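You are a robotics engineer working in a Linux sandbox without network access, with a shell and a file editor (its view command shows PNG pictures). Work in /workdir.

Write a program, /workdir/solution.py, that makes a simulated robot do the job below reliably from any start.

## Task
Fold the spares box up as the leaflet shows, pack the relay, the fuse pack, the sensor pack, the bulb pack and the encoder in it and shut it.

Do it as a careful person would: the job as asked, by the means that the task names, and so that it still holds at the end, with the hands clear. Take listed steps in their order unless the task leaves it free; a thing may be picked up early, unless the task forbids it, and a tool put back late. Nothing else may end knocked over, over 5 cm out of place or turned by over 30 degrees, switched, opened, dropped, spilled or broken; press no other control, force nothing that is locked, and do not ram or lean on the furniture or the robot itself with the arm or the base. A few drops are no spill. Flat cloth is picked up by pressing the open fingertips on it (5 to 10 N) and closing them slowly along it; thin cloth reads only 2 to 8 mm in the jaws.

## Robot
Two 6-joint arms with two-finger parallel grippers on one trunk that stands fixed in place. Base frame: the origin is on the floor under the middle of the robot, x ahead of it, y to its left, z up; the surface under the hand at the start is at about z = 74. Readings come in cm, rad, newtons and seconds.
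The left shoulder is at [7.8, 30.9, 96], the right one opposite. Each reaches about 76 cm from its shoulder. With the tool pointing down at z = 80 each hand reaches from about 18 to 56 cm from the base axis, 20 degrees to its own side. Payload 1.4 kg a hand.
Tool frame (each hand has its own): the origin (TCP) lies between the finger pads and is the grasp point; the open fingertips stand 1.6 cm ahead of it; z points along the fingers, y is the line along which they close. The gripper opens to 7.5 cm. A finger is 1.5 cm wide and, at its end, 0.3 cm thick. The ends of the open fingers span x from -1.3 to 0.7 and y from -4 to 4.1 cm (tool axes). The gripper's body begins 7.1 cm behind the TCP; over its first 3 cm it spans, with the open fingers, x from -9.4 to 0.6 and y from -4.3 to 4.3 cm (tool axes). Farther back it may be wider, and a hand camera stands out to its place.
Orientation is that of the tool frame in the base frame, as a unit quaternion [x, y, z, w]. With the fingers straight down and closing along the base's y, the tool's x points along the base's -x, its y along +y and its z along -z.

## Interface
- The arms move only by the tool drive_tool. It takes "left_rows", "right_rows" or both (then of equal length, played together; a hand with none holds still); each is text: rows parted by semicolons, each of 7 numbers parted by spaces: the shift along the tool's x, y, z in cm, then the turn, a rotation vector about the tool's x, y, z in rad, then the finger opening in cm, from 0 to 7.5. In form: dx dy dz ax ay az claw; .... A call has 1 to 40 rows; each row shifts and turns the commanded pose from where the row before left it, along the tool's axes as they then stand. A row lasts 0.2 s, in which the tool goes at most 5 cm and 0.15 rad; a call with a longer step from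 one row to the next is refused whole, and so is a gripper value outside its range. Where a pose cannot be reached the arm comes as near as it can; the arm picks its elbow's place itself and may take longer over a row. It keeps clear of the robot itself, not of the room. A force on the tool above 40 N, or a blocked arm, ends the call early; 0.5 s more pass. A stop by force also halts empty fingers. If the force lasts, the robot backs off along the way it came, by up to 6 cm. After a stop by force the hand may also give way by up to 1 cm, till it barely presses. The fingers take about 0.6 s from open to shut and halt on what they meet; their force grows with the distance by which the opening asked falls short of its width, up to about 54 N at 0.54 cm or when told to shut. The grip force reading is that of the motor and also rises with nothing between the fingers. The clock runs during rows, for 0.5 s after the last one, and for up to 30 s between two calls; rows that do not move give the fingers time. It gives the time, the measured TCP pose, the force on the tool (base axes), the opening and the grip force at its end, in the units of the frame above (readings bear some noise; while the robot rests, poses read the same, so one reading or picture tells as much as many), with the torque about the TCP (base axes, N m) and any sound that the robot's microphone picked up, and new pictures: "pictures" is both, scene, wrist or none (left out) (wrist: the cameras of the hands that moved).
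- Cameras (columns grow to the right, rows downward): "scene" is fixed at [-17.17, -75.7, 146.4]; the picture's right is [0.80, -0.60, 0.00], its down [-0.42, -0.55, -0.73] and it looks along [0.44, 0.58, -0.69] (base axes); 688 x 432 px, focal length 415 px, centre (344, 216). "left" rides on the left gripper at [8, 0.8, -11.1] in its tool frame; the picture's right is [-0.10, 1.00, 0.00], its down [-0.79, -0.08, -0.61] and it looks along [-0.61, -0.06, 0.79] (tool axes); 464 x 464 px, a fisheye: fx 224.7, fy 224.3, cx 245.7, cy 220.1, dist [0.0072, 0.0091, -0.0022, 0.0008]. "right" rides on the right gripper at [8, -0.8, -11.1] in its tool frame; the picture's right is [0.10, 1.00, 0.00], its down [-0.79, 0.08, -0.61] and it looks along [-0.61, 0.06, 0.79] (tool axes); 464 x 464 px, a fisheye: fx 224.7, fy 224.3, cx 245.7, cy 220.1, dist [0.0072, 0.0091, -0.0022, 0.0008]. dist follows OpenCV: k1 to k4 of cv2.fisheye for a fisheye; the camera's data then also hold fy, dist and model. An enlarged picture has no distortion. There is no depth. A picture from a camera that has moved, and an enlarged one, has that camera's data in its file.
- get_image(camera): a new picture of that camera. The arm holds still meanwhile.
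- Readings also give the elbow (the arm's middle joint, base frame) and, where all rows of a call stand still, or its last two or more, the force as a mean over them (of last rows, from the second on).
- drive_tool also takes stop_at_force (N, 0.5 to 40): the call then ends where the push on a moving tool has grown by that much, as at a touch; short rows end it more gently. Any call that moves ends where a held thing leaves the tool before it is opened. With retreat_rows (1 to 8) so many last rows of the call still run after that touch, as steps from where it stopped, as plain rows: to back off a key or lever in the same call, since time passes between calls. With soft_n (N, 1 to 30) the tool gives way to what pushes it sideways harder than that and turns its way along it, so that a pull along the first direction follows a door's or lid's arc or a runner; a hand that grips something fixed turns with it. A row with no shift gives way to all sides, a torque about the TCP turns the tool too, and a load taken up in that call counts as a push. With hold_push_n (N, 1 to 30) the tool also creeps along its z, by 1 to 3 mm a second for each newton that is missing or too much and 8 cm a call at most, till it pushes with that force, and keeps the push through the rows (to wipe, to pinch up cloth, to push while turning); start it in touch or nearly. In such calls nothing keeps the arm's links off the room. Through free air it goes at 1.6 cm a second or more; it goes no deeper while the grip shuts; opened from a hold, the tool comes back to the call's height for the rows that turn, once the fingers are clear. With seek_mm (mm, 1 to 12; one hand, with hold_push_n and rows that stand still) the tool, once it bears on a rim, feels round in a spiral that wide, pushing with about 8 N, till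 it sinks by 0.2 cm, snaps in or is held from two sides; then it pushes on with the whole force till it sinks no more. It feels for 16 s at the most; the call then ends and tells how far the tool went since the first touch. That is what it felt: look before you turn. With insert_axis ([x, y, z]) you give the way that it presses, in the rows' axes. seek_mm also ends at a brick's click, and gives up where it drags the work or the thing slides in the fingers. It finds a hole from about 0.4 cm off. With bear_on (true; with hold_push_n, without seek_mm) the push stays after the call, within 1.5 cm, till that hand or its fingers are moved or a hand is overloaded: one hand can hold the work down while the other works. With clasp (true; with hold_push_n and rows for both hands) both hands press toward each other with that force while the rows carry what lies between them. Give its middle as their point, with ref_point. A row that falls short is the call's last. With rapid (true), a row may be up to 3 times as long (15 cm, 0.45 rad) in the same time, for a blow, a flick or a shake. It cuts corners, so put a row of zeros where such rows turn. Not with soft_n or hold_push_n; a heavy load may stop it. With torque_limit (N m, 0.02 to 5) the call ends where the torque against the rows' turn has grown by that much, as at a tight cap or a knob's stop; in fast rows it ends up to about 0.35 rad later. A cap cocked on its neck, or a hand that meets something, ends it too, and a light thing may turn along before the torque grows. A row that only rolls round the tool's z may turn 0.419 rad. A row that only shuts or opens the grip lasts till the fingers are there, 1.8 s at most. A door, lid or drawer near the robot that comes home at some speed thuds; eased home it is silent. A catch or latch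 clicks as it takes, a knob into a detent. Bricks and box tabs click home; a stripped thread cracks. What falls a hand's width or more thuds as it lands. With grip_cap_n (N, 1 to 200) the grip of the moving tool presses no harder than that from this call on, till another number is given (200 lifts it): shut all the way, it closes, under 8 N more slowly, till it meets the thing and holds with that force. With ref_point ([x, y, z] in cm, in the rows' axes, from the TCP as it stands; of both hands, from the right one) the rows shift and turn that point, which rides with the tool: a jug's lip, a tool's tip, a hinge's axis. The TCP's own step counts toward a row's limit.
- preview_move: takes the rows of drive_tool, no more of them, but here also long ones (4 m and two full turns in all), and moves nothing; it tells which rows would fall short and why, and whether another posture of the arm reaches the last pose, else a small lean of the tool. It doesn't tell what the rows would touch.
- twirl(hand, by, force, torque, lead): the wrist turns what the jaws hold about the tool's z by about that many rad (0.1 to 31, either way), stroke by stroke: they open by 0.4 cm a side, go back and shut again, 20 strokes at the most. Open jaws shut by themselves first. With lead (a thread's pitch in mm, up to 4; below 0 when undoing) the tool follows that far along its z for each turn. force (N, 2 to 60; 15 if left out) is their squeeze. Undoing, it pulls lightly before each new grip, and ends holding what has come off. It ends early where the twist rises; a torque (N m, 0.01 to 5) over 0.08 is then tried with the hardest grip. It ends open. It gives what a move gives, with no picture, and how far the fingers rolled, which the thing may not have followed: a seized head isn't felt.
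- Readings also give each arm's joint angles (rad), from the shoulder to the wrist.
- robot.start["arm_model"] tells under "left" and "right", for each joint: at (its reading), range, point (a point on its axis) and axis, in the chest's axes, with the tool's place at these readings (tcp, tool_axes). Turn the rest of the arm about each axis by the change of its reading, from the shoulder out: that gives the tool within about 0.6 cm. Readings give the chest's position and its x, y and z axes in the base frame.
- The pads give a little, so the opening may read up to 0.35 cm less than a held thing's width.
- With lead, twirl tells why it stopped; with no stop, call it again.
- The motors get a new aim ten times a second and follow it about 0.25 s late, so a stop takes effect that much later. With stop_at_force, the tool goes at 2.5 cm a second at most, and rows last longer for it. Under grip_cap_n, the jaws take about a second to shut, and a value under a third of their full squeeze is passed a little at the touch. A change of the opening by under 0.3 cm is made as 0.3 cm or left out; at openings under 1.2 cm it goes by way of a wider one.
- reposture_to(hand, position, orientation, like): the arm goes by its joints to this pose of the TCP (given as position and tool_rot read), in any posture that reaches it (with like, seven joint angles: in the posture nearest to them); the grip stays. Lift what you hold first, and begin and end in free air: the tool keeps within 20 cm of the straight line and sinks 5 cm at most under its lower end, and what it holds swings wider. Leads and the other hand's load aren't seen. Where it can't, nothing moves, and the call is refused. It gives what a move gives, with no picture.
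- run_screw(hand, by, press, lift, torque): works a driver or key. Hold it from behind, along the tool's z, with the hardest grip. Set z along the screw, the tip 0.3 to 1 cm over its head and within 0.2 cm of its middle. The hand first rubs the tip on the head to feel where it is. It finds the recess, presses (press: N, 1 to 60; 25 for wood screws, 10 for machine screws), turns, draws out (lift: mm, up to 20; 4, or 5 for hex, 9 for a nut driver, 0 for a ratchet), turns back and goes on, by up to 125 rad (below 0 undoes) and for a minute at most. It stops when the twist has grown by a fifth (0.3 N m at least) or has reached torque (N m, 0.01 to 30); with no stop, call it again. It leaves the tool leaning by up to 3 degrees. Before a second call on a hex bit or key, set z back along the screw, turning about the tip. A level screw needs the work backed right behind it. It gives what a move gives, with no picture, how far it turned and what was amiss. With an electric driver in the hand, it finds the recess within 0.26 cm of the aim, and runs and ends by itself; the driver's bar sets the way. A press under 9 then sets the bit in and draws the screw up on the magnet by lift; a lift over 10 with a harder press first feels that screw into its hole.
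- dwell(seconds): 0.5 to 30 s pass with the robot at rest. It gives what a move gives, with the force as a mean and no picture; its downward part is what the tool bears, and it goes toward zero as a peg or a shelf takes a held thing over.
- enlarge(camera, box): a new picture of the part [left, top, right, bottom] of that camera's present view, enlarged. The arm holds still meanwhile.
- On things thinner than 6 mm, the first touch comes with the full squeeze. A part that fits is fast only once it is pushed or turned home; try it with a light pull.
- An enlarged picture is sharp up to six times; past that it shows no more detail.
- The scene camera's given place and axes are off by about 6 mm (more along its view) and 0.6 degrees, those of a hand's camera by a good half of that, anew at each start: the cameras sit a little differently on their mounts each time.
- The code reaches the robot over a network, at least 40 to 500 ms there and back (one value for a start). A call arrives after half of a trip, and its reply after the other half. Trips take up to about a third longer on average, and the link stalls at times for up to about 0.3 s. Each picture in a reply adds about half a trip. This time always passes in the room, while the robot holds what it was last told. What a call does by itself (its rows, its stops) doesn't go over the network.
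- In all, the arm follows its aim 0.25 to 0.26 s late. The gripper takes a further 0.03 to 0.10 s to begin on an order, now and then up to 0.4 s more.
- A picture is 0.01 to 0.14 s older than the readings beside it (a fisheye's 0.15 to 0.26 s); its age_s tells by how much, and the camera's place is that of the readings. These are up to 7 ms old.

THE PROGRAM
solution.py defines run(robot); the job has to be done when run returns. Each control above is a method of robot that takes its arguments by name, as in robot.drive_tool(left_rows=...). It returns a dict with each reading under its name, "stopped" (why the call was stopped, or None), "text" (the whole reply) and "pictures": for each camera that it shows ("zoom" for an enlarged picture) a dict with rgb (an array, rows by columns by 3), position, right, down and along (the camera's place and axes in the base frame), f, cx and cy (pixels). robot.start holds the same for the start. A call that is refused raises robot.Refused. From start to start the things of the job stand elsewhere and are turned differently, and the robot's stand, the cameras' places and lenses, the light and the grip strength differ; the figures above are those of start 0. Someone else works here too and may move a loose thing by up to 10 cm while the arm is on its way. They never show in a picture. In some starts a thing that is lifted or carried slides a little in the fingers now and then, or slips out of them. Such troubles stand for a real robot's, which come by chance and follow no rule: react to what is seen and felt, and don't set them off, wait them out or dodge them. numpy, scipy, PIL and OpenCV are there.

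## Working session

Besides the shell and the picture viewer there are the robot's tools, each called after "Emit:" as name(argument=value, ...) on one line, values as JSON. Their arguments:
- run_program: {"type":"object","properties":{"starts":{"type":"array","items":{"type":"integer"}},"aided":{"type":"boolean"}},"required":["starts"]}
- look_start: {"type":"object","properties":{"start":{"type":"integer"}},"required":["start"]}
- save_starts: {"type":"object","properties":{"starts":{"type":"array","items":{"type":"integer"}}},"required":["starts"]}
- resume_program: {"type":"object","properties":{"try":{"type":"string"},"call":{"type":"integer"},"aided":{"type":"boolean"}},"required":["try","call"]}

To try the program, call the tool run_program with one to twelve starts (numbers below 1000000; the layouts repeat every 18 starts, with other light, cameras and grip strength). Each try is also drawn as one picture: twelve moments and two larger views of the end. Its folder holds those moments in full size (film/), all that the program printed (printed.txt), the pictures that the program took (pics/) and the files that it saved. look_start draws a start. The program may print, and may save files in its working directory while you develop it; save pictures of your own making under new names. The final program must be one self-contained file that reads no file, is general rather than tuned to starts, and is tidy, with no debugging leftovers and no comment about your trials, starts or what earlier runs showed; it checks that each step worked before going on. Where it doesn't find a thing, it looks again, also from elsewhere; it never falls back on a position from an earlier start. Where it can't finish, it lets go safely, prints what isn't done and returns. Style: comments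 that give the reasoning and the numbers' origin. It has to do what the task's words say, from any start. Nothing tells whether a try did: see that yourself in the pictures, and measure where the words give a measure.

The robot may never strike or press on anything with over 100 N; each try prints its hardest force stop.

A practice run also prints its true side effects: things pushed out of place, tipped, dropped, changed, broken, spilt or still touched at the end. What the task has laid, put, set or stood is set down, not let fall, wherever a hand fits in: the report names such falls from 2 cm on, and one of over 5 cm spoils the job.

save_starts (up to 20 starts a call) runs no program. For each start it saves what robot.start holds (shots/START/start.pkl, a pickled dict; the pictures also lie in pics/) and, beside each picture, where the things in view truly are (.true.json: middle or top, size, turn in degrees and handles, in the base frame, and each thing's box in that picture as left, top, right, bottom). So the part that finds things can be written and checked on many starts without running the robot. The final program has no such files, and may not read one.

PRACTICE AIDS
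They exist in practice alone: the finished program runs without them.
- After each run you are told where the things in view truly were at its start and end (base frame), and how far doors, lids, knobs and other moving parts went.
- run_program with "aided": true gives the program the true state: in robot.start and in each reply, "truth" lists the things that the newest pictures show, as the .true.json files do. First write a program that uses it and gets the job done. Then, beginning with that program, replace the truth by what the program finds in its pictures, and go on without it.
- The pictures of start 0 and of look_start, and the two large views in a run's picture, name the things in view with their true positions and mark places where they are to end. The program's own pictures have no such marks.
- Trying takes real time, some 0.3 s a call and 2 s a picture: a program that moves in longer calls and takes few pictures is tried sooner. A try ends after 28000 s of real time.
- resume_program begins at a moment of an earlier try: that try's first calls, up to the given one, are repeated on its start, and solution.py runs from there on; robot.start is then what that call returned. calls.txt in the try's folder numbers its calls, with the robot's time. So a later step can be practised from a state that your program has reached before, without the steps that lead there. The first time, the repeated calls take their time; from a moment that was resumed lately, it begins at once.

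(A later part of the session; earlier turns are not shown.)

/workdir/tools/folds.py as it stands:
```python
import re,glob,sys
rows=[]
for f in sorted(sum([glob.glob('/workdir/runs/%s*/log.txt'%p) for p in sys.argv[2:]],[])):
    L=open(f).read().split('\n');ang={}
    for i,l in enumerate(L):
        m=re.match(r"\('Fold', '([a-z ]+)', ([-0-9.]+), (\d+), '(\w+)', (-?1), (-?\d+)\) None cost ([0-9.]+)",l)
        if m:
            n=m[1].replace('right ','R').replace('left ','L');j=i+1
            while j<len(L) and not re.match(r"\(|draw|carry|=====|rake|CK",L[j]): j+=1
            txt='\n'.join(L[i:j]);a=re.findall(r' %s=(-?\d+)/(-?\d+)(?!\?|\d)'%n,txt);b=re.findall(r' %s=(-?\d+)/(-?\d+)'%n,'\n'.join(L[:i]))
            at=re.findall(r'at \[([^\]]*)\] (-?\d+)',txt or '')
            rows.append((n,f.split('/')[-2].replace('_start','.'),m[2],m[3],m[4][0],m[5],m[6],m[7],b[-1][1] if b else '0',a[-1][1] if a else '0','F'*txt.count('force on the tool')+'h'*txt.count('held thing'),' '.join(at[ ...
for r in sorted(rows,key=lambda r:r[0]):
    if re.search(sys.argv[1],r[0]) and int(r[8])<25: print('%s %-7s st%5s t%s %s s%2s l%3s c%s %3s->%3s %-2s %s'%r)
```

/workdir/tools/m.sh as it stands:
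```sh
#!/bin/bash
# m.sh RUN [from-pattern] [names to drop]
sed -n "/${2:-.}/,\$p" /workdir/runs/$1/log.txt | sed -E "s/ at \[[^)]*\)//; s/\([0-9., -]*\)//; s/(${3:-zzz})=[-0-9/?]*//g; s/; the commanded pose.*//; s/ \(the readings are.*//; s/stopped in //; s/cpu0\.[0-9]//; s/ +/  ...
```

```bash
cd /workdir/runs && for r in 048_start* 047_start{0,5,7,15}; do awk '/^\(/{w=$0} /STOP.*force on the tool/{sub(/.*measured one/,""); print FILENAME, substr(w,1,58), $0}' $r/log.txt; done | sed -E "s/_start/./; s/\/log.txt//; s/'//g" | cut -c1-190
```

```text
048.1 (Fold, left wing, -1.5, 42, right, 1, 15) None cost   ([0.3, -1.1, 0.0], [1.6, -0.6, 27.8]) [-0.5, -0.2, -0.1] [1.7, -0.9, 1.3]
048.1 (Fold, left wing, -1.5, 49, right, -1, -15) None cos  ([-0.1, -0.4, -0.2], [0.2, -0.4, 27.4]) [0.8, -1.0, -0.3] [0.7, 0.0, 0.5]
048.1 (Fold, right wing, 0.0, 28, right, 1, 30) None cost   ([1.1, -0.1, 0.1], [1.4, 0.7, 29.7]) [0.6, -0.8, -0.5] [-0.5, -0.7, 1.2]
048.1 (Fold, left wing, -1.5, 35, right, 1, 15) None cost   ([0.0, 0.2, -0.4], [-0.4, 0.4, 29.4]) [0.7, 0.0, -0.1] [0.2, -0.3, 1.3]
048.1 (Fold, right wing, 0.0, 28, right, 1, 30) None cost   ([0.0, 0.5, 0.5], [-0.4, 0.7, 27.4]) [-0.4, 0.0, 0.2] [-0.1, -0.4, 1.4]
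048.3 (Roll, -2, -50, left, 1, -30) (Hold, left side, r  ([-5.9, 0.4, 6.4], [1.9, 0.4, 17.6]) [0.5, 0.2, -0.1] [1.3, -0.1, 0.9]
048.3 (Roll, -2, -50, left, 1, -30) (Hold, left side, r  ([-1.2, 11.3, 6.7], [0.3, -1.1, 19.3]) [0.9, 1.1, 0.8] [1.5, 0.1, 1.4]
048.3 (Fold, left wing, -1.5, 42, right, -1, -15) None cos  ([2.0, -0.1, 1.5], [-0.3, 0.8, 26.6]) [0.3, -0.5, -0.7] [1.5, 0.5, 2.8]
048.3 (Fold, left wing, -1.5, 35, right, -1, -15) None cos  ([0.1, -0.9, 0.6], [0.0, 1.1, 28.6]) [-0.7, 0.1, -1.4] [1.0, 0.6, 1.7]
048.4 (Fold, left side, -5, 49, right, 1, 15) None cost 3.  ([1.9, 0.7, 0.0], [4.9, 0.2, 28.7]) [-0.9, 0.1, -0.7] [1.9, 1.2, 1.4]
048.4 (Fold, left side, -5, 49, right, 1, 15) None cost 3.  ([-0.2, 0.1, 0.4], [-1.0, 0.0, 28.3]) [0.9, -0.5, 0.1] [1.1, 0.2, 0.9]
048.4 (Fold, left side, -5, 49, right, 1, 15) None cost 3.  ([0.5, 0.0, 0.6], [1.8, 1.2, 29.2]) [0.0, 1.5, -0.6] [2.0, 0.4, 1.2]
048.4 (Fold, top, 1, 49, right, 1, -15) None cost 2.2  ([2.4, -0.2, 2.7], [1.4, 0.2, 28.7]) [-0.6, -0.2, -0.3] [-2.6, 1.2, 2.1]
048.4 (Fold, left wing, -1.5, 42, right, -1, -15) None cos  ([1.6, 0.7, 0.6], [0.2, 1.1, 29.7]) [-0.4, 0.0, 0.3] [1.3, 0.5, 2.3]
048.4 (Fold, left wing, -1.5, 35, right, -1, -15) None cos  ([-0.7, 0.7, 0.3], [-9.1, 1.7, 31.0]) [-0.7, 0.3, 0.1] [0.9, -0.3, 1.9]
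048.4 (Fold, left wing, 0.0, 42, right, -1, -15) None cost  ([-0.5, -0.2, 0.1], [-0.4, 0.2, 30.1]) [-0.4, -0.1, -0.1] [0.8, 0.0, 1.7]
048.4 (Fold, right wing, -1.5, 28, right, -1, 0) None cost  ([0.3, 0.8, -0.8], [-2.5, 0.9, 30.9]) [0.0, -0.7, -0.3] [-0.6, 0.2, 2.1]
048.6 (Fold, left wing, -1.5, 28, right, -1, -15) None cos  ([-0.6, 0.5, -0.2], [1.4, 0.4, 29.3]) [0.3, -0.4, 0.4] [1.3, 0.0, 1.7]
047.0 (Fold, left side, -2.5, 49, right, -1, 0) None cost   ([1.6, -0.4, -2.3], [1.6, -0.2, 30.2]) [1.0, 0.6, 0.2] [1.2, 0.3, 0.7]
047.0 (Fold, left side, -2.5, 49, right, -1, 0) None cost   ([1.0, 0.6, 0.2], [1.2, 0.3, 0.7]) [-0.5, 0.3, -0.3] [0.2, -0.2, 3.7]
047.0 (Fold, left side, 0, 49, right, -1, 0) None cost 1.7  ([0.2, -0.1, 0.7], [1.4, 0.7, 30.4]) [0.3, 0.3, 0.1] [2.0, 0.1, 0.3]
047.0 (Fold, left side, 0, 49, right, -1, 0) None cost 1.7  ([0.3, 0.3, 0.1], [2.0, 0.1, 0.3]) [0.0, 0.1, 0.6] [-2.3, -0.8, 3.6]
047.0 (Fold, right side, -2.5, 35, right, 1, 15) None cost  ([-0.6, -0.9, -0.5], [-2.6, -0.8, 29.3]) [0.2, -0.1, 0.0] [0.5, -0.1, 0.5]
047.0 (Poke, left front ear, left, 0, 0, 1) (Press, (0,   ([7.9, 0.8, -0.5], [-0.6, 0.1, 19.9]) [-3.5, 2.6, 0.4] [0.2, 0.0, 0.1]
047.5 (Fold, right side, 5, 28, right, -1, 0) None cost 3.  ([0.6, -1.1, -1.9], [-4.7, -3.6, 36.4]) [-0.4, -0.1, 0.5] [-0.4, -0.8, 2.6]
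047.5 (Fold, right side, 5, 28, right, -1, 0) None cost 3.  ([0.2, 0.3, 0.2], [-5.1, -2.2, 36.5]) [0.1, -0.1, 0.2] [1.9, 1.4, 3.6]
047.5 (Fold, right side, 2.5, 28, right, -1, 0) None cost   ([-0.3, 1.1, -0.6], [-2.1, -1.9, 29.6]) [0.8, -0.5, 0.4] [0.8, -0.6, 2.8]
047.5 (Fold, left side, 2.5, 49, right, 1, 15) None cost 2  ([0.8, -0.1, 0.4], [1.0, 0.1, 29.2]) [0.0, -0.1, 0.2] [0.4, 0.7, 0.2]
047.5 (Fold, left side, 0, 49, right, 1, 15) None cost 2.1  ([0.8, -0.2, 0.0], [1.4, -2.1, 29.5]) [0.3, 0.1, -0.4] [0.0, 0.3, 2.3]
047.5 (Fold, left side, 0, 42, right, 1, 15) None cost 2.3  ([-0.1, -0.5, 0.2], [1.8, -1.1, 29.8]) [0.4, -0.3, 0.1] [0.4, -0.6, 0.2]
047.7 (Fold, right wing, -3.0, 35, right, 1, 15) None cost  ([1.0, 0.0, 0.0], [-4.5, 6.6, 35.2]) [-0.2, 0.6, 0.0] [-0.6, 0.0, 3.1]
047.7 (Fold, left wing, -3.0, 49, right, -1, -15) None cos  ([-0.4, -0.4, 0.4], [1.1, 2.0, 28.4]) [0.9, 0.5, 0.5] [4.0, 1.0, 1.5]
047.7 (Fold, right wing, -1.5, 28, right, 1, 0) None cost   ([0.5, 0.4, 0.0], [-6.0, 1.2, 34.3]) [-0.7, 0.4, 0.5] [0.9, 0.2, 2.1]
047.15 (Fold, right side, -5, 42, right, 1, 0) None cost 2.  ([0.9, 1.0, -0.1], [-1.4, 1.4, 27.0]) [0.7, 0.0, -0.4] [1.5, 0.1, -0.5]
```

```bash
cd /workdir && tools/m.sh 048_start3 "raising the lid" 'Rfe|Lfe|Rbe|Lbe|Rside|Lside|front|top|inner|Rtab|Ltab' | grep -v -E "^ goal|width|seen off|put off" | cut -c1-150 | head -120
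```

```text
===== raising the lid
 plan: here None there 4.1 ('Raise', 'right wing', -2, 'right', 1, 0)
draw ('Hold', 'right side', 'right', 3, 1, 0, 0.0, 2.2) [38. -7.5] -166
 look[415 951s] r ok d [-0.16 -0.14 0.09] 0.2 flap=89/88? Rwing=84/84 Lwing=91/89? 
 look[425 964s] r ok d [ 0.24 0.01 -0.01] 0.8 flap=89/88? Rwing=84/84 Lwing=91/89? 
('Raise', 'right wing', -2, 'right', 1, 0) ('Hold', 'left side', 'left', -4, 1, -12, 16.0, 2.9) cost 2.9
 look[429 973s] l ok d [-0.44 0.25 0.04] -0.4 flap=89/88? Rwing=84/84 Lwing=91/89? 
 look[435 982s] r ok d [ 0.19 -0.68 -0.07] -0.3 flap=94/88 Rwing=85/84 Lwing=91/89? 
 look[450 1016s] r ok d [-0.01 -0.43 0.07] -0.5 back=19/20 flap=94/88? Rwing=85/84? Lwing=91/89? 
CK 450 s6 1016s
 cpu 7
===== packing the items
('Shut', -2.5, -42, 'right', -1, 30) ('Press', , 'left', 30, 0, -90) cost 5.3
carry sensor pack ('Carry', 'left', 0, 0, 3) [48.58 22.53] -> [32.59 -5.39]
 look[460 1039s] l ok d [ 0.06 0.24 -0.04] -0.3 back=20/20 flap=94/88? Rwing=85/84? Lwing=91/89? 
carry fuse pack ('Carry', 'left', 0, 0, 3) [40.51 25.36] -> [37.33 -3.91]
 look[490 1109s] l ok d [-0.3 0.03 -0.01] -0.4 back=20/20? flap=94/88? Rwing=85/84? Lwing=91/89? 
carry bulb pack ('Carry', 'left', 0, 15, 3) [30.06 27.79] -> [42.43 -2.39]
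 look[508 1135s] l ok d [-0.01 0.12 -0.02] 0.1 back=20/20 flap=94/88? Rwing=85/84? Lwing=91/89? 
carry encoder ('Carry', 'left', 0, 30, 3) [65.15 24.48] -> [ 39.49 -11.72]
 look[526 1163s] l ok d [-0.02 0.06 0.08] 0.1 back=21/20 flap=94/88? Rwing=85/84? Lwing=91/89? 
carry relay ('Carry', 'left', 0, 15, 3) [30.45 17.45] -> [ 34.69 -13.02]
 look[546 1194s] l ok d [-0.06 0.02 -0.05] -0.0 back=20/20 flap=94/88? Rwing=85/84 Lwing=91/89? 
CK 554 s7 1203s
 cpu 8
===== shutting the lid
('Shut', -2.5, -42, 'right', -1, 30) ('Press', , 'left', 30, -32, -45) cost 5.1
 look[558 1212s] l ok d [-0.13 -0.06 0.02] 0.2 back=20/20? flap=94/88 Rwing=84/84 Lwing=91/89? 
 holder at [ 2.69 -8.03 4.78]
 look[563 1218s] r ok d [-0.14 -0.27 -0.02] 0.1 back=19/20? flap=92/88 Rwing=83/84 Lwing=91/89? 
 up: in [-6.18 0.07 20.37] out [-0.72 0.12 15.23] tilt -43.4 op 7.50 g0 F [6 0 0]
 look[576 1239s] r ok d [-0.04 -0.16 0.11] 0.4 back=90/20? lid=49/50 flap=91/88 Rwing=83/87 Lwing=90/89 
 look[579 1243s] r ok d [-0.2 -0.3 -0. ] 0.2 back=91/20? lid=67/67 flap=91/88 Rwing=83/88 Lwing=90/89 
 look[583 1247s] r ok d [-0.17 -0.04 -0.01] -0.0 back=91/20? lid=67/67 flap=90/88 Rwing=83/88? Lwing=90/89 
 tilted: in [-17.1 -0.01 7.78] out [-9.71 0. 9.01] tilt 9.4 op 7.50 g0 F [-4 -6 -1]
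 tuck 5.9: in [-16.34 0.11 6.31] out [-10.49 0.16 7.74] tilt 13.5 op 6.02 g0 F [-1 -1 2]
 tuck 5.5: in [-15.94 0.09 6.29] out [-10.64 0.13 7.63] tilt 13.9 op 5.47 g0 F [0 0 6]
 tuck 5.2: in [-15.77 0.18 6.38] out [-10.68 0.21 7.65] tilt 13.8 op 5.25 g5 F [1 3 8]
 tuck 4.8: in [-15.54 0.12 6.43] out [-10.73 0.17 7.64] tilt 13.8 op 4.96 g8 F [0 2 8]
 tuck 4.5: in [-15.56 0.09 6.42] out [-10.75 0.14 7.62] tilt 13.7 op 4.96 g8 F [0 3 9]
 tuck 4.2: in [-15.5 0.17 6.46] out [-10.68 0.21 7.65] tilt 13.6 op 4.96 g8 F [0 5 8]
 tuck 3.8: in [-15.47 0.16 6.46] out [-10.66 0.21 7.63] tilt 13.3 op 4.95 g8 F [0 6 8]
 FAILED the lid's flap does not go in
 look[597 1266s] r ok d [ 0.05 -0.19 -0.1 ] 0.9 back=49/20? lid=39/41 flap=89/89 Rwing=82/84 Lwing=90/89 cpu2.8
('Shut', 2.5, -42, 'right', -1, 15) ('Press', , 'left', 15, -32, -45) cost 4.6
 look[600 1277s] l ok d [ 0.45 0.39 -0.01] 0.2 back=48/20? lid=41/41 flap=94/89 Rwing=84/84 Lwing=92/89? 
 holder at [ 0.31 -7.86 4.64]
 look[605 1283s] r ok d [-0.47 0.07 0.11] 0.1 back=48/20? lid=41/41 flap=92/89 Rwing=84/84? Lwing=92/89? 
 up: in [-13.07 -0.87 16.28] out [-6.65 -0.99 12.4 ] tilt -30.9 op 7.50 g0 F [ 0 -1 -1]
 look[616 1300s] r ok d [-0.02 -0.07 0.02] 0.1 back=86/20? lid=57/61 flap=92/89 Rwing=84/87 Lwing=92/89 
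 look[619 1303s] r ok d [ 0.01 -0.13 -0.09] -0.1 back=89/20? lid=70/72 flap=89/89 Rwing=84/88 Lwing=92/89? 
 look[623 1308s] r ok d [-0. -0.05 -0.09] 0.0 back=88/20? lid=70/70 flap=90/89 Rwing=84/88 Lwing=92/89? 
 tilted: in [-17.23 -0.04 7.71] out [-9.83 -0.05 8.9 ] tilt 9.2 op 7.50 g0 F [0 0 1]
 tuck 5.9: in [-16.22 0.43 6.37] out [-10.35 0.44 7.71] tilt 12.9 op 6.02 g0 F [-2 -4 3]
 tuck 5.5: in [-15.99 0.41 6.36] out [-10.43 0.4 7.65] tilt 13.1 op 5.71 g1 F [0 0 6]
 tuck 5.2: in [-15.65 0.45 6.41] out [-10.44 0.44 7.65] tilt 13.4 op 5.36 g2 F [-1 -2 6]
 tuck 4.8: in [-15.4 0.46 6.09] out [-10.57 0.44 7.23] tilt 13.3 op 4.96 g1 F [0 1 3]
 tuck 4.5: in [-15.11 0.49 5.99] out [-10.82 0.48 6.98] tilt 13.1 op 4.40 g2 F [-1 0 3]
 tuck 4.2: in [-14.85 0.41 5.93] out [-10.86 0.4 6.86] tilt 13.2 op 4.10 g6 F [0 2 3]
 pressed 2: in [-17.44 0.26 6.41] out [-10.06 0.19 5.3 ] tilt -8.4 op 7.46 g0 F [4 4 0]
 pressed 2: in [-17.54 0.18 6.12] out [-10.15 0.13 4.98] tilt -8.6 op 7.48 g0 F [0 0 2]
 pressed 6: in [-17.57 0.16 5.82] out [-10.2 0.11 4.66] tilt -8.9 op 7.46 g0 F [ 0 -1 4]
 look[640 1333s] r ok d [ 0.29 -0.36 0.06] -0.1 back=80/20? lid=67/64 flap=90/89 Rwing=84/87 Lwing=92/89 cpu1.5
 FAILED the lid does not stay shut
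 look[645 1342s] r ok d [-0.29 0.03 0.04] -0.5 back=79/20? lid=67/64 flap=90/89 Rwing=84/87 Lwing=92/89 cpu1.6
('Shut', 0, -42, 'right', -1, 15) ('Press', , 'left', 15, -32, -45) cost 4.3
 look[648 1350s] l ok d [ 0.46 0.43 -0.1 ] 0.1 back=80/20? lid=67/64 flap=90/89 Rwing=85/87? Lwing=92/89 
 holder at [-2.24 -7.96 4.65]
 look[653 1356s] r ok d [-0.5 0.01 0.1 ] 0.3 back=80/20? lid=66/63 flap=90/89 Rwing=85/87? Lwing=92/89 
 up: in [-12.64 -0.23 15.76] out [-5.45 -0.45 13.63] tilt -16.0 op 7.50 g2 F [-2 -7 10]
 look[666 1373s] r ok d [-1.23 -2.05 -0.1 ] 0.1 back=89/20? lid=46/57 flap=92/89 Rwing=85/86 Lwing=92/85 
 look[672 1379s] r ok d [-0.12 -0.72 0.11] -0.2 back=87/20? lid=76/77 flap=92/89 Rwing=85/90 Lwing=92/90 
 look[675 1383s] r ok d [ 0.02 -0.22 -0.04] 0.1 back=86/20? lid=77/77 flap=92/89 Rwing=85/90 Lwing=92/90 
 tilted: in [-17.11 0.04 7.58] out [-9.75 0.01 8.8 ] tilt 9.4 op 7.46 g0 F [-1 -3 0]
 tuck 5.9: in [-15.84 0.06 6.05] out [-10.14 0.05 7.51] tilt 14.4 op 5.88 g1 F [-4 -6 2]
 tuck 5.5: in [-15.68 0.04 6.1 ] out [-10.27 0.04 7.51] tilt 14.6 op 5.59 g0 F [ 0 -1 5]
 tuck 5.2: in [-15.25 0.07 6.15] out [-10.22 0.06 7.48] tilt 14.9 op 5.20 g1 F [4 5 7]
 tuck 4.8: in [-15.1 0.09 6.16] out [-10.27 0.07 7.45] tilt 15.0 op 5.00 g5 F [4 5 8]
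 tuck 4.5: in [-14.97 0.07 6.17] out [-10.14 0.04 7.45] tilt 15.0 op 5.00 g5 F [3 5 8]
 tuck 4.2: in [-14.89 0.11 6.17] out [-10.06 0.09 7.46] tilt 15.0 op 5.00 g5 F [4 7 7]
 tuck 3.8: in [-14.9 0.14 6.16] out [-10.07 0.11 7.44] tilt 14.9 op 5.00 g6 F [0 2 7]
 FAILED the lid's flap does not go in
 look[689 1401s] r ok d [-0.04 0.11 0.02] -0.6 back=83/20? lid=83/80 flap=93/91 Rwing=85/90 Lwing=91/90 cpu1.5
('Shut', 2.5, -42, 'left', -1, 0) None cost 1.1
 look[692 1410s] l ok d [ 0.36 0.07 -0.02] 0.4 back=83/20? lid=84/80 flap=93/91 Rwing=84/90 Lwing=91/90 
 look[693 1411s] l ok d [ 0.03 -0.06 -0.03] -0.1 back=83/20? lid=84/80 flap=93/91 Rwing=84/90 Lwing=91/90 
 look[695 1414s] l ok d [ 0.12 -0.03 -0.01] 0.1 back=83/20? lid=83/80 flap=93/91 Rwing=83/90 Lwing=91/90 
 tilted: in [-17.18 0.03 7.41] out [-9.77 0.03 8.56] tilt 8.8 op 7.50 g0 F [ 6 -5 0]
 tuck 5.9: in [-16.4 -0.13 5.13] out [-10.56 -0.07 6.42] tilt 12.5 op 5.98 g0 F [ 5 -4 0]
 pressed 2: in [-18.52 -0.35 7.04] out [-11.15 -0.35 5.65] tilt -10.7 op 7.50 g0 F [-6 6 -1]
 pressed 2: in [-18.41 -0.29 6.71] out [-11.06 -0.28 5.33] tilt -10.6 op 7.48 g0 F [1 0 2]
 pressed 6: in [-18.7 -0.36 6.06] out [-11.35 -0.36 4.57] tilt -11.4 op 7.50 g0 F [-4 4 5]
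 look[708 1435s] l ok d [-0.09 0.15 0.13] 0.0 back=84/20? lid=94/91 flap=93/89 Rwing=81/88 Lwing=91/89? cpu1.5
CK 708 s8 1435s
 cpu 19
ALL DONE
END 1440s
```

```bash
cd /workdir && sed -n '1,185p' src/d_see.py
```

```text
# ---------------------------------------------------------------------------------------------------- pictures
def camera_pose(picture):
    u, _, v = np.linalg.svd(np.column_stack([picture["right"], picture["down"], picture["along"]]))
    return pose(u @ v, picture["position"])


def sample(image, px):
    px = np.asarray(px, np.float32)
    rows = px.reshape(-1, px.shape[-2], 2)
    return cv2.remap(image, rows[..., 0], rows[..., 1], cv2.INTER_LINEAR).reshape(px.shape[:-1] + image.shape[2:])


def filled(shape, polygons):
    mask = np.zeros(shape, np.float32)
    for corners in polygons:
        cv2.fillPoly(mask, [np.clip(corners * 8, -4e4, 4e4).round().astype(np.int32)], 1, shift=3)
    return mask


def warmth(rgb):
    """About +0.10 on card, -0.14 on the blue table and 0 on grey; the 60 keeps grain in the dark from counting."""
    return (rgb[..., 0] - rgb[..., 2]) / (rgb.sum(-1) + 60)


class View:
    """A picture with its camera, and with what its colours say about card and table."""

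    def __init__(self, picture, T, centres, radii):
        """`centres` and `radii` are the balls that wrap the robot's arms."""
        self.T = T
        self.focal = np.array([picture["f"], picture.get("fy", picture["f"])])
        self.centre = np.array([picture["cx"], picture["cy"]]) - .5
        self.lens = [*picture["dist"][::-1], 1] if picture.get("model") == "fisheye" else None
        rgb = cv2.GaussianBlur(np.asarray(picture["rgb"], np.float32), (0, 0), .7)
        table = warmth(rgb) < -.1
        if table.sum() > 1000:                       # the table's blue serves as the white balance
            rgb *= np.float32([78, 104, 133]) / np.median(rgb[table], 0)
        self.rgb, self.warm, self.light = rgb, warmth(rgb), rgb.mean(-1)
        self.green = (rgb[..., 1] - (rgb[..., 0] + rgb[..., 2]) / 2) / (rgb.sum(-1) + 60)
        arms = np.zeros(self.light.shape, np.uint8)
        for centre, px, radius in zip(apply(inv(T), centres), self.pixel(centres), radii):
            if centre[2] > 0 and norm(centre) > radius + 1:
                size = np.arcsin(min(radius / norm(centre), .9)) if self.lens else radius / centre[2]
                cv2.circle(arms, tuple(px.astype(int)), int(self.focal[0] * size), 1, -1)
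        # Grey is floor or leaflet, unless an arm may be there; then it says nothing, like the fisheye's black corners.
        self.blind = (arms > 0) & (abs(self.warm) < .06) | (self.light < 8)
        card = np.clip((self.warm - .03) / .03, 0, 1) * (self.warm < .22) * (self.light < 225)
        blue = np.clip((-self.warm - .05) / .04, 0, 1)
        self.evidence = (card - np.maximum(blue, .6 * (self.warm < .02)) * ~self.blind).astype(np.float32)
        # A cut edge shows its flutes as a dark line on the card.
        closed = cv2.morphologyEx(self.light, cv2.MORPH_CLOSE, np.ones((9, 9), np.uint8))
        amid = cv2.blur(card.astype(np.float32), (11, 11))
        self.line = cv2.GaussianBlur(np.clip(1 - self.light / (closed + 1), 0, .5) * (amid > .7), (0, 0), 1.3)
        # At a panel's edge the colour steps by some 5 % a pixel; on bare card it changes by 1 %.
        slope = norm(np.stack([*np.gradient(np.log(self.light + 10)), *np.gradient(3 * self.warm)], -1))
        free = cv2.dilate(self.blind.astype(np.uint8), np.ones((5, 5))) == 0
        self.step = cv2.GaussianBlur((np.minimum(slope, .08) - .025) * (amid > .25) * free, (0, 0), 1.5)

    def pixel(self, points, T=None):
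        d = apply(inv(self.T if T is None else T), points)
        if self.lens is None:
            return self.centre + self.focal * d[..., :2] / np.maximum(d[..., 2:], 1e-2)
        r = norm(d[..., :2])[..., None] + 1e-9
        angle = np.arctan2(r, d[..., 2:])
        return self.centre + self.focal * d[..., :2] / r * angle * np.polyval(self.lens, angle ** 2)

    def ray(self, px):
        m = (np.asarray(px, float) - self.centre) / self.focal
        depth = np.ones_like(m[..., :1])
        if self.lens is not None:
            angle = r = norm(m)[..., None] + 1e-9
            for _ in range(5):
                angle = r / np.polyval(self.lens, angle ** 2)
            m, depth = m / r * np.sin(angle), np.cos(angle)
        return rotate(self.T, unit(np.concatenate([m, depth], -1)))

    def at_height(self, rays, z):
        return self.T[:3, 3] + rays * (z - self.T[2, 3]) / np.minimum(rays[..., 2:], -1e-3)

    def edges(self, box):
        """The box's rim points that are not hidden by it: their numbers, flat places, normals in the picture and
        lengths in pixels, whether they have the background behind them, and whether they show a raised cut edge."""
        T = box.panels()[RIM_PANEL]
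        p, out, up = apply(T, RIM), rotate(T, RIM_NORMAL), T[:, :3, 2]
        eye = self.T[:3, 3]
        px = self.pixel(p)
        along = self.pixel(p + .05 * np.cross(up, out)) - px
        n = unit(np.c_[along[:, 1], -along[:, 0]] + 1e-9)
        n *= np.sign(((self.pixel(p + .05 * out) - px) * n).sum(1) + 1e-9)[:, None]
        # Of the card's two faces, the one that reaches farther out in the picture makes the outline.
        face = np.sign(((self.pixel(p + .05 * up) - px) * n).sum(1)) * CARD / 2
        outer = self.pixel(p + face[:, None] * up)
        far = box.hit(eye, unit(p - eye))
        far[RIM_PANEL, np.arange(len(p))] = np.inf
        shown = np.flatnonzero(far.min(0) > norm(p - eye) - .5)
        clear = np.all([np.isinf(box.hit(eye, self.ray(outer + k * n), .1)).all(0) for k in (3.5, 7)], 0)
        line = ~clear & RIM_CUT & ((unit(eye - p) * out).sum(1) > .25) & (apply(inv(box.base), p)[:, 2] > 1)
        flat = RIM + (face * ~line)[:, None] * Z
        return shown, flat[shown], n[shown], norm(along)[shown] * .6 / .05, clear[shown], line[shown]

    def agreement(self, box, inner=False):
        """Card-coloured pixels inside the box's outline less the table-coloured ones; with `inner`, also the steps
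        of light along its cut edges, a full one weighing as much as a band of card 9 pixels wide."""
        px = self.pixel(apply(box.panels()[RIM_PANEL], RIM))
        mask = filled(self.light.shape, [px[RIM_PANEL == k] for k in range(len(NAMES))])
        score = cv2.sumElems(self.evidence * mask)[0]
        if inner:
            index, _, _, length, _, _ = self.edges(box)
            score += 150 * (sample(self.step, px[index]) * length)[RIM_CUT[index]].sum()
        return score

    def match(self, box, reach):
        """For each expected edge point, the pixel of the likeliest real edge within `reach` pixels across it."""
        index, flat, n, _, clear, line = self.edges(box)
        px = self.pixel(apply(box.panels()[RIM_PANEL[index]], flat))
        keep = (clear | line) & (sample(self.light, px) > 8)
        index, flat, n, line, px = index[keep], flat[keep], n[keep], line[keep], px[keep]
        if len(index) < 10:
            return index[:0], flat[:0], n[:0], n[:0], 0
        steps = np.arange(-reach - 3, reach + 3.01, .5)
        path = px[:, None] + steps[:, None] * n[:, None]
        warm, evidence, dark = sample(self.warm, path), sample(self.evidence, path), sample(self.line, path)
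        border = (warm[:, 4:-8] - warm[:, 8:-4]) * (evidence[:, :-12] > .3) * (evidence[:, 12:] < -.3)
        strength = np.where(line[:, None], dark[:, 6:-6] - .04, border) * np.exp(-.3 * (steps[6:-6] / reach) ** 2)
        best = strength.argmax(1)
        rows, mid = np.arange(len(best)), np.clip(best, 1, strength.shape[1] - 2)
        before, peak, after = (strength[rows, mid + k] for k in (-1, 0, 1))
        offset = steps[6:-6][best] + .5 * np.clip(.5 * (before - after) / np.minimum(before - 2 * peak + after, -1e-6), -.5, .5)
        found = (peak > .04) & (best == mid)
        # An outline point counts as refuted where the picture shows only card, or only table, on both sides of it.
        inner, outer = evidence[:, len(steps) // 2 - 6], evidence[:, len(steps) // 2 + 6]
        refuted = ~line & ~found & ((inner < -.5) | (outer > .5))
        return index[found], flat[found], n[found], (px + offset[:, None] * n)[found], refuted.sum()


def shifted(view, box, slack, unknown):
    """The box moved by up to `slack` cm, and by 4 degrees for each of them, to where its outline has card inside it
    and table outside. Panels that swing with the `unknown` creases are left out."""
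    known = ~CARRIES[[NAMES.index(n) for n in unknown]].any(0)
    steps = np.array(list(itertools.product(np.linspace(-1, 1, 11), repeat=3)))
    while slack > .6:
        index, flat, n, _, clear, _ = view.edges(box)
        use = clear & known[RIM_PANEL[index]]
        if use.sum() < 20:
            break
        p = apply(box.panels()[RIM_PANEL[index]], flat)[use][::2]
        across = unit(view.ray(view.pixel(p) + n[use][::2]) - view.ray(view.pixel(p))) * max(slack / 5, .3)
        moves = placed(turn(Z, 4 * slack * steps[:, 2]), box.base[:3, 3] + slack * steps * [1, 1, 0], box.base[:3, 3])
        inner, outer = (sample(view.evidence, view.pixel(apply(moves[:, None], p + s * across))) for s in (-1, 1))
        # Of places that fit alike, the nearest is taken.
        score = (np.minimum(inner, -outer) + .3 * (inner - outer)).sum(1) - 2 * norm(steps) ** 2
        box, slack = Box(moves[score.argmax()] @ box.base, box.angles), slack / 3
    return box


def swung(view, box, ranges, step):
    """The box with each of the creases, in turn, at the angle in its range that fits best. A key of `ranges` may name
    several creases, parted by commas, that bend alike."""
    for names, (low, high) in ranges.items():
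        tries = [box.bent(dict.fromkeys(names.split(","), a)) for a in np.linspace(low, high, int((high - low) / step) + 2)]
        box = max(tries, key=lambda b: view.agreement(b, True))
    return box


def decided(view, box, ranges):
    """Whether each of these creases fits clearly better as it is than at any angle that is 25 degrees or more away.
    One that is hidden or seen edge-on fits alike at many; 60 is what a strip of card 8 pixels square counts for."""
    others = [box.bent(dict.fromkeys(names.split(","), a)) for names, ends in ranges.items()
              for a in np.linspace(*ends, 14) if abs(a * len(names.split(",")) - box[names]) > 25]
    return view.agreement(box, True) > 60 + max((view.agreement(other, True) for other in others), default=-np.inf)


def search(view, box, slack, ranges):
    """Coarse fit of the box's place and of the angles in `ranges`."""
    box = shifted(view, box, slack, [n for names in ranges for n in names.split(",")])
    if len(ranges) == 2:                   # two creases may hide each other's error, so all their pairs are tried
        grids = [[dict.fromkeys(names.split(","), a) for a in np.linspace(*ends, 9)] for names, ends in ranges.items()]
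        box = max((box.bent({**a, **b}) for a, b in itertools.product(*grids)), key=view.agreement)
    box = swung(view, box, ranges, 4)
    for step in (.4, .2):
        for _ in range(8):
            best = max([box] + [box.moved(*(s * step * e * [1, 1, 3])) for e in np.eye(3) for s in (1, -1)], key=view.agreement)
            if best is box:
```

```bash
cd /workdir && tools/m.sh 048_start4 "shutting the lid" 'Rfe|Lfe|Rside|Lside|front|top|inner|Rtab|Ltab|Rbe|Lbe' | grep -v -E "width|seen off|put off" | cut -c1-130 | awk '/^\(/{n++} n<=2' | head -100
```

```text
===== shutting the lid
('Shut', -2.5, -42, 'right', -1, 30) ('Press', , 'left', 30, -16, -90) cost 6.4
 look[820 1679s] l ok d [ 0.53 -0.36 0.08] 1.0 back=15/17? lid=-0/-1 flap=90/89 Rwing=87/85 Lwing=86/83? 
 holder at [ 3.07 -8.26 4.47]
 look[825 1685s] r ok d [-0.65 -0.08 0.03] -0.4 back=15/17? lid=-0/-1 flap=89/89 Rwing=87/85 Lwing=86/83? 
 up: in [-6.3 -0.21 20.83] out [-0.95 -0.11 15.63] tilt -44.6 op 7.47 g0 F [ 4 -4 1]
 goal 20 at 20 lag -0.8 off [ 0.3 -0.83 -0.14] fw -1.0 op 7.5 g0
 goal 38 at 38 lag -0.3 off [ 0.04 -0.39 0.04] fw -1.3 op 7.5 g0
 goal 51 at 42 lag 1.6 off [-0.12 1. 1.24] fw 0.6 op 7.5 g1
 goal 51 at 44 lag 1.5 off [-0.14 0.89 1.2 ] fw 2.4 op 7.5 g0
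 goal 51 at 44 lag 1.5 off [-0.09 0.86 1.18] fw 3.0 op 7.5 g1
 goal 51 at 44 lag 1.4 off [-0.07 0.86 1.13] fw 3.0 op 7.5 g1
 goal 51 at 44 lag 1.4 off [-0.07 0.86 1.13] fw 3.0 op 7.5 g0
 goal 51 at 44 lag 1.4 off [-0.09 0.85 1.14] fw 3.0 op 7.5 g1
 goal 51 at 44 lag 1.4 off [-0.09 0.85 1.14] fw 3.0 op 7.5 g0
 goal 51 at 44 lag 1.4 off [-0.09 0.85 1.14] fw 3.0 op 7.5 g0
 goal 51 at 44 lag 1.4 off [-0.09 0.85 1.14] fw 3.0 op 7.5 g0
 goal 51 at 44 lag 1.4 off [-0.03 0.89 1.07] fw 3.0 op 7.5 g1
 look[847 1714s] r ok d [ 0.03 -0.24 -0.16] 0.5 back=90/17? lid=42/42 flap=92/89 Rwing=87/85 Lwing=86/76 
 goal 60 at 56 lag 0.8 off [-1.32 -0.33 1.12] fw 1.0 op 7.5 g1
 goal 64 at 60 lag 0.9 off [-0.82 0.13 0.89] fw 2.0 op 7.5 g1
 goal 69 at 60 lag 1.6 off [-0.79 0.38 1.57] fw 3.0 op 7.5 g1
 goal 69 at 62 lag 1.6 off [-0.72 0.39 1.51] fw 3.0 op 7.5 g1
 goal 69 at 62 lag 1.5 off [-0.64 0.47 1.42] fw 3.0 op 7.5 g0
 goal 69 at 62 lag 1.5 off [-0.64 0.47 1.42] fw 3.0 op 7.5 g1
 goal 69 at 62 lag 1.4 off [-0.57 0.56 1.34] fw 3.0 op 7.5 g1
 look[855 1722s] r ok d [-1.68 -4.71 0.1 ] 6.6 back=90/90 lid=47/42 flap=92/118 Rwing=87/85 Lwing=86/76 
 look[859 1726s] r ok d [-1.33 -4.2 -0. ] 3.9 back=91/90? lid=83/42 flap=92/98 Rwing=87/85 Lwing=86/75 
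 tilted: in [-15.72 0.82 8.58] out [-8.41 0.67 10.28] tilt 13.8 op 7.50 g2 F [ 4 -5 17]
 tuck 5.9: in [-15.31 0.84 8.31] out [-8.14 0.66 10.49] tilt 17.8 op 7.50 g6 F [ -1 -12 26]
 tuck 5.5: in [-15.33 0.79 8.18] out [-8.15 0.62 10.35] tilt 17.7 op 7.50 g6 F [ 1 -10 26]
 tuck 5.2: in [-15.32 0.8 8.16] out [-8.15 0.64 10.34] tilt 17.7 op 7.50 g6 F [ 3 -7 27]
 tuck 4.8: in [-15.32 0.73 7.99] out [-8.15 0.59 10.17] tilt 17.6 op 7.50 g6 F [ 0 -7 28]
 tuck 4.5: in [-15.31 0.72 8.03] out [-8.14 0.6 10.21] tilt 17.5 op 7.50 g6 F [ 1 -5 28]
 tuck 4.2: in [-15.21 0.78 8.05] out [-8.03 0.64 10.2 ] tilt 17.4 op 7.50 g6 F [ 1 -4 27]
 tuck 3.8: in [-15.15 0.73 7.77] out [-7.95 0.59 9.88] tilt 17.0 op 7.50 g6 F [ 0 -7 26]
 FAILED the lid's flap does not go in
 look[872 1741s] r ok d [ 3.86 -4.71 0.11] -2.9 back=81/80 lid=27/30 flap=92/90 Rwing=87/85 Lwing=86/75 cpu3.2
('Shut', 2.5, -34, 'right', -1, 0) ('Press', , 'left', 30, -32, -90) cost 5.9
 look[875 1752s] l BAD d [0. 0. 0.] -0.0 back=81/80? lid=27/20 flap=92/90 Rwing=87/85 Lwing=86/75? 
 look[876 1754s] r BAD d [0. 0. 0.] -0.0 back=81/80? lid=27/20 flap=92/90 Rwing=87/85 Lwing=86/75? 
 look[879 1765s] l BAD d [0. 0. 0.] -0.0 back=81/80? lid=27/20 flap=92/90 Rwing=87/85 Lwing=86/75? 
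 look[882 1774s] r BAD d [0. 0. 0.] -0.0 back=81/33 lid=27/21 flap=92/90 Rwing=87/85 Lwing=86/75 
 look[884 1778s] r BAD d [0. 0. 0.] -0.0 back=81/36 lid=27/21 flap=92/90 Rwing=87/85 Lwing=86/75 
 look[886 1784s] r BAD d [0. 0. 0.] -0.0 back=81/36 lid=27/21 flap=92/90 Rwing=87/85 Lwing=86/75 
 FAILED the box can't be made out
 look[888 1788s] r ok d [ -3.07 -11.34 -0.07] -7.4 back=37/36 lid=21/21 flap=92/90 Rwing=87/85 Lwing=86/75 cpu3.1
 plan: here None there 5.9 ('Shut', 2.5, -42, 'right', -1, 0)
draw ('Hold', 'left side', 'left', 0, 1, 0, 0.0, 2.2) [30.5 0. ] -180
 look[891 1802s] l ok d [-0.05 -0.31 0.03] 1.7 back=36/36? lid=20/21? flap=93/90? Rwing=87/85? Lwing=86/75? 
 look[900 1813s] l ok d [-0.25 -0.13 0.05] 0.4 back=36/36 lid=20/21? flap=93/90? Rwing=87/85? Lwing=86/75 
```

```bash
cd /workdir/tools && sed -i 's/and int(r\[8\])<25:/and (int(r[8])<25)==("hook" not in sys.argv[1]):/; s/a\[-1\]\[1\] if a else/"\/".join(a[-1]) if a else/' folds.py && python3 folds.py 'wing|flap|hook' 047 048; cat ../src/c_box.py | sed -n 1,60p
```

```text
Lwing 047.7   st -3.0 t42 r s-1 l-15 c2.8  30->80/80    31.1 -13.3 177
Lwing 047.7   st -3.0 t35 r s-1 l-15 c2.9  80->91/91    31. -13.3 177
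Lwing 048.3   st  0.0 t35 r s-1 l-15 c2.1  29->78/78    34.7 -7.7 158
Lwing 048.3   st -1.5 t28 r s-1 l-15 c2.4  78->90/89    34.5 -7.8 158
Lwing 048.4   st -3.0 t42 r s-1 l-15 c2.6  37->84/84    35.4 -16.8 165
Lwing 048.6   st -1.5 t28 r s-1 l-15 c3.0  34->84/84    32.5 -15. 164
Rwing 047.7   st -1.5 t28 r s 1 l  0 c2.1  28->30/29 F  36.7 -12.5 -172
Rwing 047.7   st -3.0 t28 r s 1 l  0 c2.3  29->77/76    36.7 -12.7 -172
Rwing 047.7   st  0.0 t28 r s 1 l  0 c2.3  76->86/85    36.8 -12.6 -172
Rwing 048.3   st -3.0 t28 r s 1 l  0 c2.4  25->44/43    41.9 -7.3 160
Rwing 048.3   st -3.0 t28 r s 1 l  0 c1.9  43->84/84    41.8 -7.4 160
Rwing 048.4   st -3.0 t28 r s-1 l  0 c2.7  25->43/42    36.5 -17.6 -167
Rwing 048.4   st -3.0 t28 r s-1 l  0 c2.2  42->85/85    36.2 -17.5 -166
flap 047.7   st    5 t42 r s-1 l  0 c0.9  38->92/91    35.9 -13.6 178
flap 048.1   st    0 t42 r s-1 l  0 c1.0  33->89/88    39.5 -21.1 161
flap 048.3   st   -5 t42 r s-1 l  0 c1.2  36->90/88    34.1 -6.9 160
flap 048.4   st -2.5 t42 r s-1 l  0 c1.0  39->90/89    34.7 -16.8 164
flap 048.6   st   -5 t42 r s-1 l  0 c0.9  36->87/86    32.2 -14.6 166

# ---------------------------------------------------------------------------------------------------- the box
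# The blank, measured on pictures of it, in the box's own frame: x toward its right side, y toward the lid, z up from
# the middle of the card. Each panel: parent, a point on its crease, the crease's axis, and its outline when flat.
CARD = 0.3


def _mirrored(half):
    return half + [(-x, y) for x, y in half[::-1]]


PANELS = {
    "base": (None, (0, 0), X, _mirrored([(9.65, -8.16), (9.65, 8.16)])),
    "front": ("base", (0, -8.16), -X, _mirrored([(9.8, -12.95), (9.8, -8.16)])),
    "top": ("front", (0, -12.95), -X, _mirrored([(9.4, -13.63), (9.4, -12.95)])),
    "inner": ("top", (0, -13.63), -X, _mirrored([(9.1, -18.3), (9.4, -13.63)])),
    "back": ("base", (0, 8.16), X, _mirrored([(9.65, 8.16), (9.65, 13.0)])),
    "lid": ("back", (0, 13.0), X, _mirrored([(9.25, 13.0), (9.25, 28.32)])),
    "flap": ("lid", (0, 28.32), X, _mirrored([(8.7, 28.32), (7.55, 32.3)])),
}
for _n, _s in (("right", 1), ("left", -1)):
    for _name, _parent, _point, _axis, _outline in (
            ("side", "base", (9.65, 0), -_s * Y, [(9.65, -7.82), (14.48, -7.82), (14.48, 7.82), (9.65, 7.82)]),
            ("front ear", _n + " side", (0, -7.82), -X,
             [(10, -13.75), (13.3, -13.75), (14.27, -11.75), (14.27, -7.82), (10, -7.82)]),
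            ("back ear", _n + " side", (0, 7.82), X, [(10, 7.82), (14.27, 7.82), (14.27, 11.4), (13.3, 13.35), (10, 13.35)]),
            ("wing", "lid", (9.17, 0), -_s * Y,
             [(9.17, 13.65), (10, 13.85), (11.2, 14.8), (12.4, 16.4), (13.2, 18), (13.2, 26.15), (9.17, 27.7)]),
            ("tab", "inner", (0, -18.3), -X, [(3.8, -18.6), (6.85, -18.6), (7.05, -18.3), (3.6, -18.3)])):
        PANELS[_n + " " + _name] = (_parent, (_s * _point[0], _point[1]), _axis, [(_s * x, y) for x, y in _outline][::_s])
NAMES = list(PANELS)
PARENT = [NAMES.index(p[0] or "base") for p in PANELS.values()]
PIVOT = np.array([(*p[1], 0) for p in PANELS.values()], float)
AXIS = np.array([p[2] for p in PANELS.values()])
OUTLINE = [np.array(p[3], np.float32) for p in PANELS.values()]
CARRIES = np.eye(len(NAMES), dtype=bool)            # [a, b]: panel b swings with the crease of panel a
for _k in range(len(NAMES) - 1, 0, -1):
    CARRIES[PARENT[_k]] |= CARRIES[_k]


def _inside(k, points):
    """How deep flat points lie inside the (convex) outline of panel k."""
    a = OUTLINE[k]
    along = unit(np.roll(a, -1, 0) - a)
    inward = np.c_[-along[:, 1], along[:, 0]]
    return (points[..., :2] @ inward.T - (a * inward).sum(1)).min(-1)


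def _samples():
    """Points 0.6 cm apart round each panel (panel, place, outward normal, is it a cut edge), and some on its face."""
    rim, face = [], []
    for k, corners in enumerate(OUTLINE):
        for a, b in zip(corners, np.roll(corners, -1, 0)):
            count, normal = max(1, int(norm(b - a) / .6)), unit([b[1] - a[1], a[0] - b[0]])
            for p in a + (np.arange(count)[:, None] + .5) / count * (b - a):
                joined = any(_inside(j, p + .05 * normal) > 0 for j in range(len(NAMES)) if k == PARENT[j] or j == PARENT[k])
                rim.append((k, *p, 0, *normal, 0, not joined))
        grid = np.stack(np.meshgrid(np.arange(-14.4, 15, 1.6), np.arange(-18, 33, 1.6)), -1).reshape(-1, 2)
        face += [(k, *p, 0) for p in np.vstack([grid[_inside(k, grid) > 0], corners])]
    rim, face = np.array(rim), np.array(face)
```

```bash
cd /workdir; ls runs | grep -E "^04[0-6]" | tr '\n' ' '; echo; cut -c1-200 runs/046_start17/log.txt | sed -E 's/ at \[[^)]*\)//; s/(Rfe|Lfe|Rside|Lside|front|top|inner|Rtab|Ltab|Rbe|Lbe)=[-0-9/?]*//g; s/ +/ /g' | tail -45; grep -h -i -E "click|thud|sound" runs/048_start*/log.txt | sed -E 's/\[[0-9]+\]//' | sort | uniq -c
```

```text
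040_start17 041_start17 042_start17 043_start17 044_start17 045_start0 045_start1 045_start11 045_start14 045_start2 045_start4 045_start6 045_start9 046_start17 
restored /workdir/runs/044_start17/ck_453_raised.pkl 0.000
Shut back right cost 0.9 holder [ 0. -7.82 4.85] 0.9
 look[456 1037s] l ok d [0.75 0.31 0.01] 2.4 back=17/17? lid=-1/-1 flap=87/85 
 holder at [ 0.19 -8.05 4.39]
 look[461 1044s] r ok d [-0.09 -0.1 -0.12] -0.7 back=16/17? lid=0/-1 flap=86/85 
 up: in [-4.6 -0.07 20.34] out [ 0.82 -0.16 15.15] tilt -43.6 op 7.51 g0 F [ 5 -2 1] T[464 1051s] (39.4, -5.7, 74.1, -168.0, 0) flap=85 lid=10 Rwing=87 
 goal 20 at 20 lag -0.6 off [ 0.44 -0.37 -0.63] fw -0.7 op 7.5 g0 T[465 1053s] (39.4, -5.7, 74.1, -168.0, 0) flap=85 lid=22 Rwing=87 Lwing=85
 goal 38 at 38 lag -0.1 off [ 0.41 0.13 -0.31] fw -0.8 op 7.5 g0 T[466 1054s] (39.4, -5.7, 74.2, -168.0, 0) flap=85 lid=37 Rwing=87 Lwing=85
 goal 51 at 51 lag -0.2 off [ 0.38 0.17 -0.43] fw -1.0 op 7.5 g0 T[467 1056s] (39.4, -5.7, 74.1, -168.0, 0) flap=85 lid=52 Rwing=88 Lwing=88 
 look[471 1063s] r ok d [-0.07 -0.11 0.08] 0.1 back=91/17? lid=51/51 flap=88/85 
 goal 60 at 60 lag -0.7 off [ 0.47 -0.41 -0.58] fw -0.9 op 7.5 g0 T[472 1064s] (39.3, -5.0, 74.1, -169.0, 0) flap=85 lid=61 Rwing=88 Lwing=88 
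 goal 69 at 69 lag -0.5 off [ 0.38 -0.29 -0.45] fw -1.5 op 7.5 g0 T[473 1066s] (39.4, -5.0, 74.1, -169.0, 0) flap=85 lid=70 Rwing=88 Lwing=88 
 look[474 1067s] r ok d [-0.11 -0.53 -0.08] -1.2 back=91/17? lid=70/70 flap=88/85 
 tilted: in [-16.97 -0.24 7.65] out [-9.56 -0.25 8.87] tilt 9.4 op 7.51 g0 F [-2 -2 0]
 look[478 1071s] r ok d [-0.26 -0.22 0.1 ] -0.4 back=91/17? lid=68/68 flap=88/85 
 touch: in [-15.96 -0.05 7.58] out [-10. -0.05 8.69] tilt 10.6 op 6.07 g0 F [-6 -8 1] T[479 1073s] (39.7, -4.2, 74.1, -171.0, 0) flap=92 lid=68 Rwing=88 
 tuck 5.9: in [-16.22 -0.03 6.35] out [-10.31 -0.04 7.72] tilt 13.1 op 6.07 g1 F [-3 -4 3] T[480 1074s] (39.7, -4.2, 74.1, -171.0, 0) flap=88 lid=74 Rwing=88 Rsid
 tuck 5.5: in [-15.88 0.04 6.05] out [-10.55 0.04 7.33] tilt 13.5 op 5.48 g1 F [ 1 -1 5] T[481 1076s] (39.8, -4.2, 74.1, -171.0, 0) flap=97 lid=77 Rwing=88 Rsid
 tuck 5.2: in [-15.65 0.1 5.86] out [-10.68 0.08 7.04] tilt 13.4 op 5.11 g1 F [1 2 4] T[482 1077s] (39.7, -4.1, 74.1, -171.0, 0) flap=104 lid=78 Rwing=88 
 tuck 4.8: in [-15.44 0.06 5.64] out [-10.72 0.05 6.76] tilt 13.4 op 4.85 g2 F [0 1 3] T[483 1078s] (39.7, -4.1, 74.1, -171.0, 0) flap=111 lid=80 Rwing=88 
 eased: in [-16.28 -0.11 5.11] out [-10.42 -0.12 6.54] tilt 13.8 op 6.03 g0 F [-4 -8 4] T[484 1079s] (39.7, -4.2, 74.1, -171.0, 0) flap=95 lid=82 Rwing=88 
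 opened: in [-17.55 -0.18 6.28] out [-10.38 -0.25 5.23] tilt -8.2 op 7.25 g0 F [ 4 4 -1] T[485 1081s] (39.4, -3.9, 74.1, -172.0, 0) flap=91 lid=89 Rwing=88 
 pressed 2: in [-17.52 -0.22 5.8 ] out [-10.36 -0.28 4.72] tilt -8.5 op 7.25 g0 F [2 2 1] T[486 1083s] (39.4, -3.9, 74.1, -172.0, 0) flap=89 lid=92 Rwing=88 
 pressed 5: in [-17.72 -0.32 5.76] out [-10.34 -0.35 4.59] tilt -8.9 op 7.47 g0 F [1 1 5] T[487 1085s] (39.4, -3.9, 74.1, -172.0, 0) flap=88 lid=93 Rwing=88 
 pressed 9: in [-17.71 -0.37 5.74] out [-10.33 -0.41 4.55] tilt -9.1 op 7.47 g0 F [3 3 9] T[488 1086s] (39.4, -3.9, 74.1, -172.0, 0) flap=88 lid=93 Rwing=88 
 pressed 14: in [-17.7 -0.45 5.64] out [-10.33 -0.49 4.45] tilt -9.1 op 7.47 g0 F [ 0 1 12] T[489 1088s] (39.4, -3.9, 74.1, -172.0, 0) flap=88 lid=93 Rwing=88 Rs
 free 0: in [-17.82 -0.28 5.94] out [-10.41 -0.29 4.75] tilt -9.1 op 7.51 g0 F [-3 -2 0] T[491 1091s] (39.4, -3.9, 74.1, -172.0, 0) flap=87 lid=93 Rwing=88 
 free 1: in [-17.76 -0.21 6.24] out [-10.35 -0.24 5.07] tilt -8.9 op 7.51 g0 F [ 2 1 -3] T[492 1092s] (39.4, -3.9, 74.1, -172.0, 0) flap=87 lid=93 Rwing=88 
 free 3: in [-17.84 -0.17 8.21] out [-10.43 -0.2 7.02] tilt -9.1 op 7.51 g0 F [ 0 0 -4] T[493 1094s] (39.4, -3.9, 74.1, -172.0, 0) lid=93 flap=87 Rwing=88 
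 free 8: in [-17.87 -0.16 13.22] out [-10.45 -0.18 12.04] tilt -9.0 op 7.51 g0 F [ 0 0 -2] T[494 1096s] (39.4, -3.9, 74.1, -172.0, 0) lid=93 flap=87 Rwing=88 
 later: in [-17.86 0.04 19.42] out [-10.45 0. 18.22] tilt -9.1 op 7.51 g0 F [-2 -1 -3] T[496 1113s] (39.4, -3.9, 74.1, -172.0, 0) lid=93 flap=87 Rwing=88 
 look[497 1114s] r ok d [-0.06 -0.98 0.01] -2.7 back=86/90? lid=93/93 flap=88/87 
 free 0: in [-17.43 -0.97 5.74] out [-10. -1.03 4.64] tilt -8.3 op 7.51 g0 F [-3 -3 2] T[501 1150s] (39.4, -3.9, 74.1, -172.0, 0) flap=87 lid=93 Rwing=88 
 free 1: in [-17.57 -0.78 6. ] out [-10.15 -0.83 4.87] tilt -8.6 op 7.51 g0 F [ 1 0 -2] T[502 1152s] (39.4, -3.8, 74.1, -172.0, 0) flap=87 lid=93 Rwing=88 
 free 3: in [-17.91 -0.17 8.07] out [-10.51 -0.21 6.85] tilt -9.3 op 7.51 g0 F [ 0 0 -3] T[503 1153s] (39.4, -3.8, 74.1, -172.0, 0) flap=87 lid=93 Rwing=88 
 free 8: in [-17.98 -0.12 13.31] out [-10.57 -0.15 12.07] tilt -9.4 op 7.51 g0 F [-2 -4 -4] T[504 1155s] (39.4, -3.8, 74.1, -172.0, 0) lid=93 flap=87 Rwing=88 
 later: in [-18.04 0.01 19.08] out [-10.64 -0.01 17.86] tilt -9.3 op 7.51 g0 F [ 0 -1 -3] T[506 1172s] (39.4, -3.8, 74.1, -172.0, 0) lid=93 flap=87 Rwing=88 
 look[507 1173s] r ok d [-0.04 -0.08 0.03] 0.1 back=85/90? lid=94/93 flap=88/87 
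 [510] taken
 T[510 1179s] end (39.4, -3.8, 74.1, -172.0, 0) 
      4     heard: click, click
      3     proceed(job,k);print('ALL DONE');builtins.print('ALL DONE',job.hands.clicks)
```

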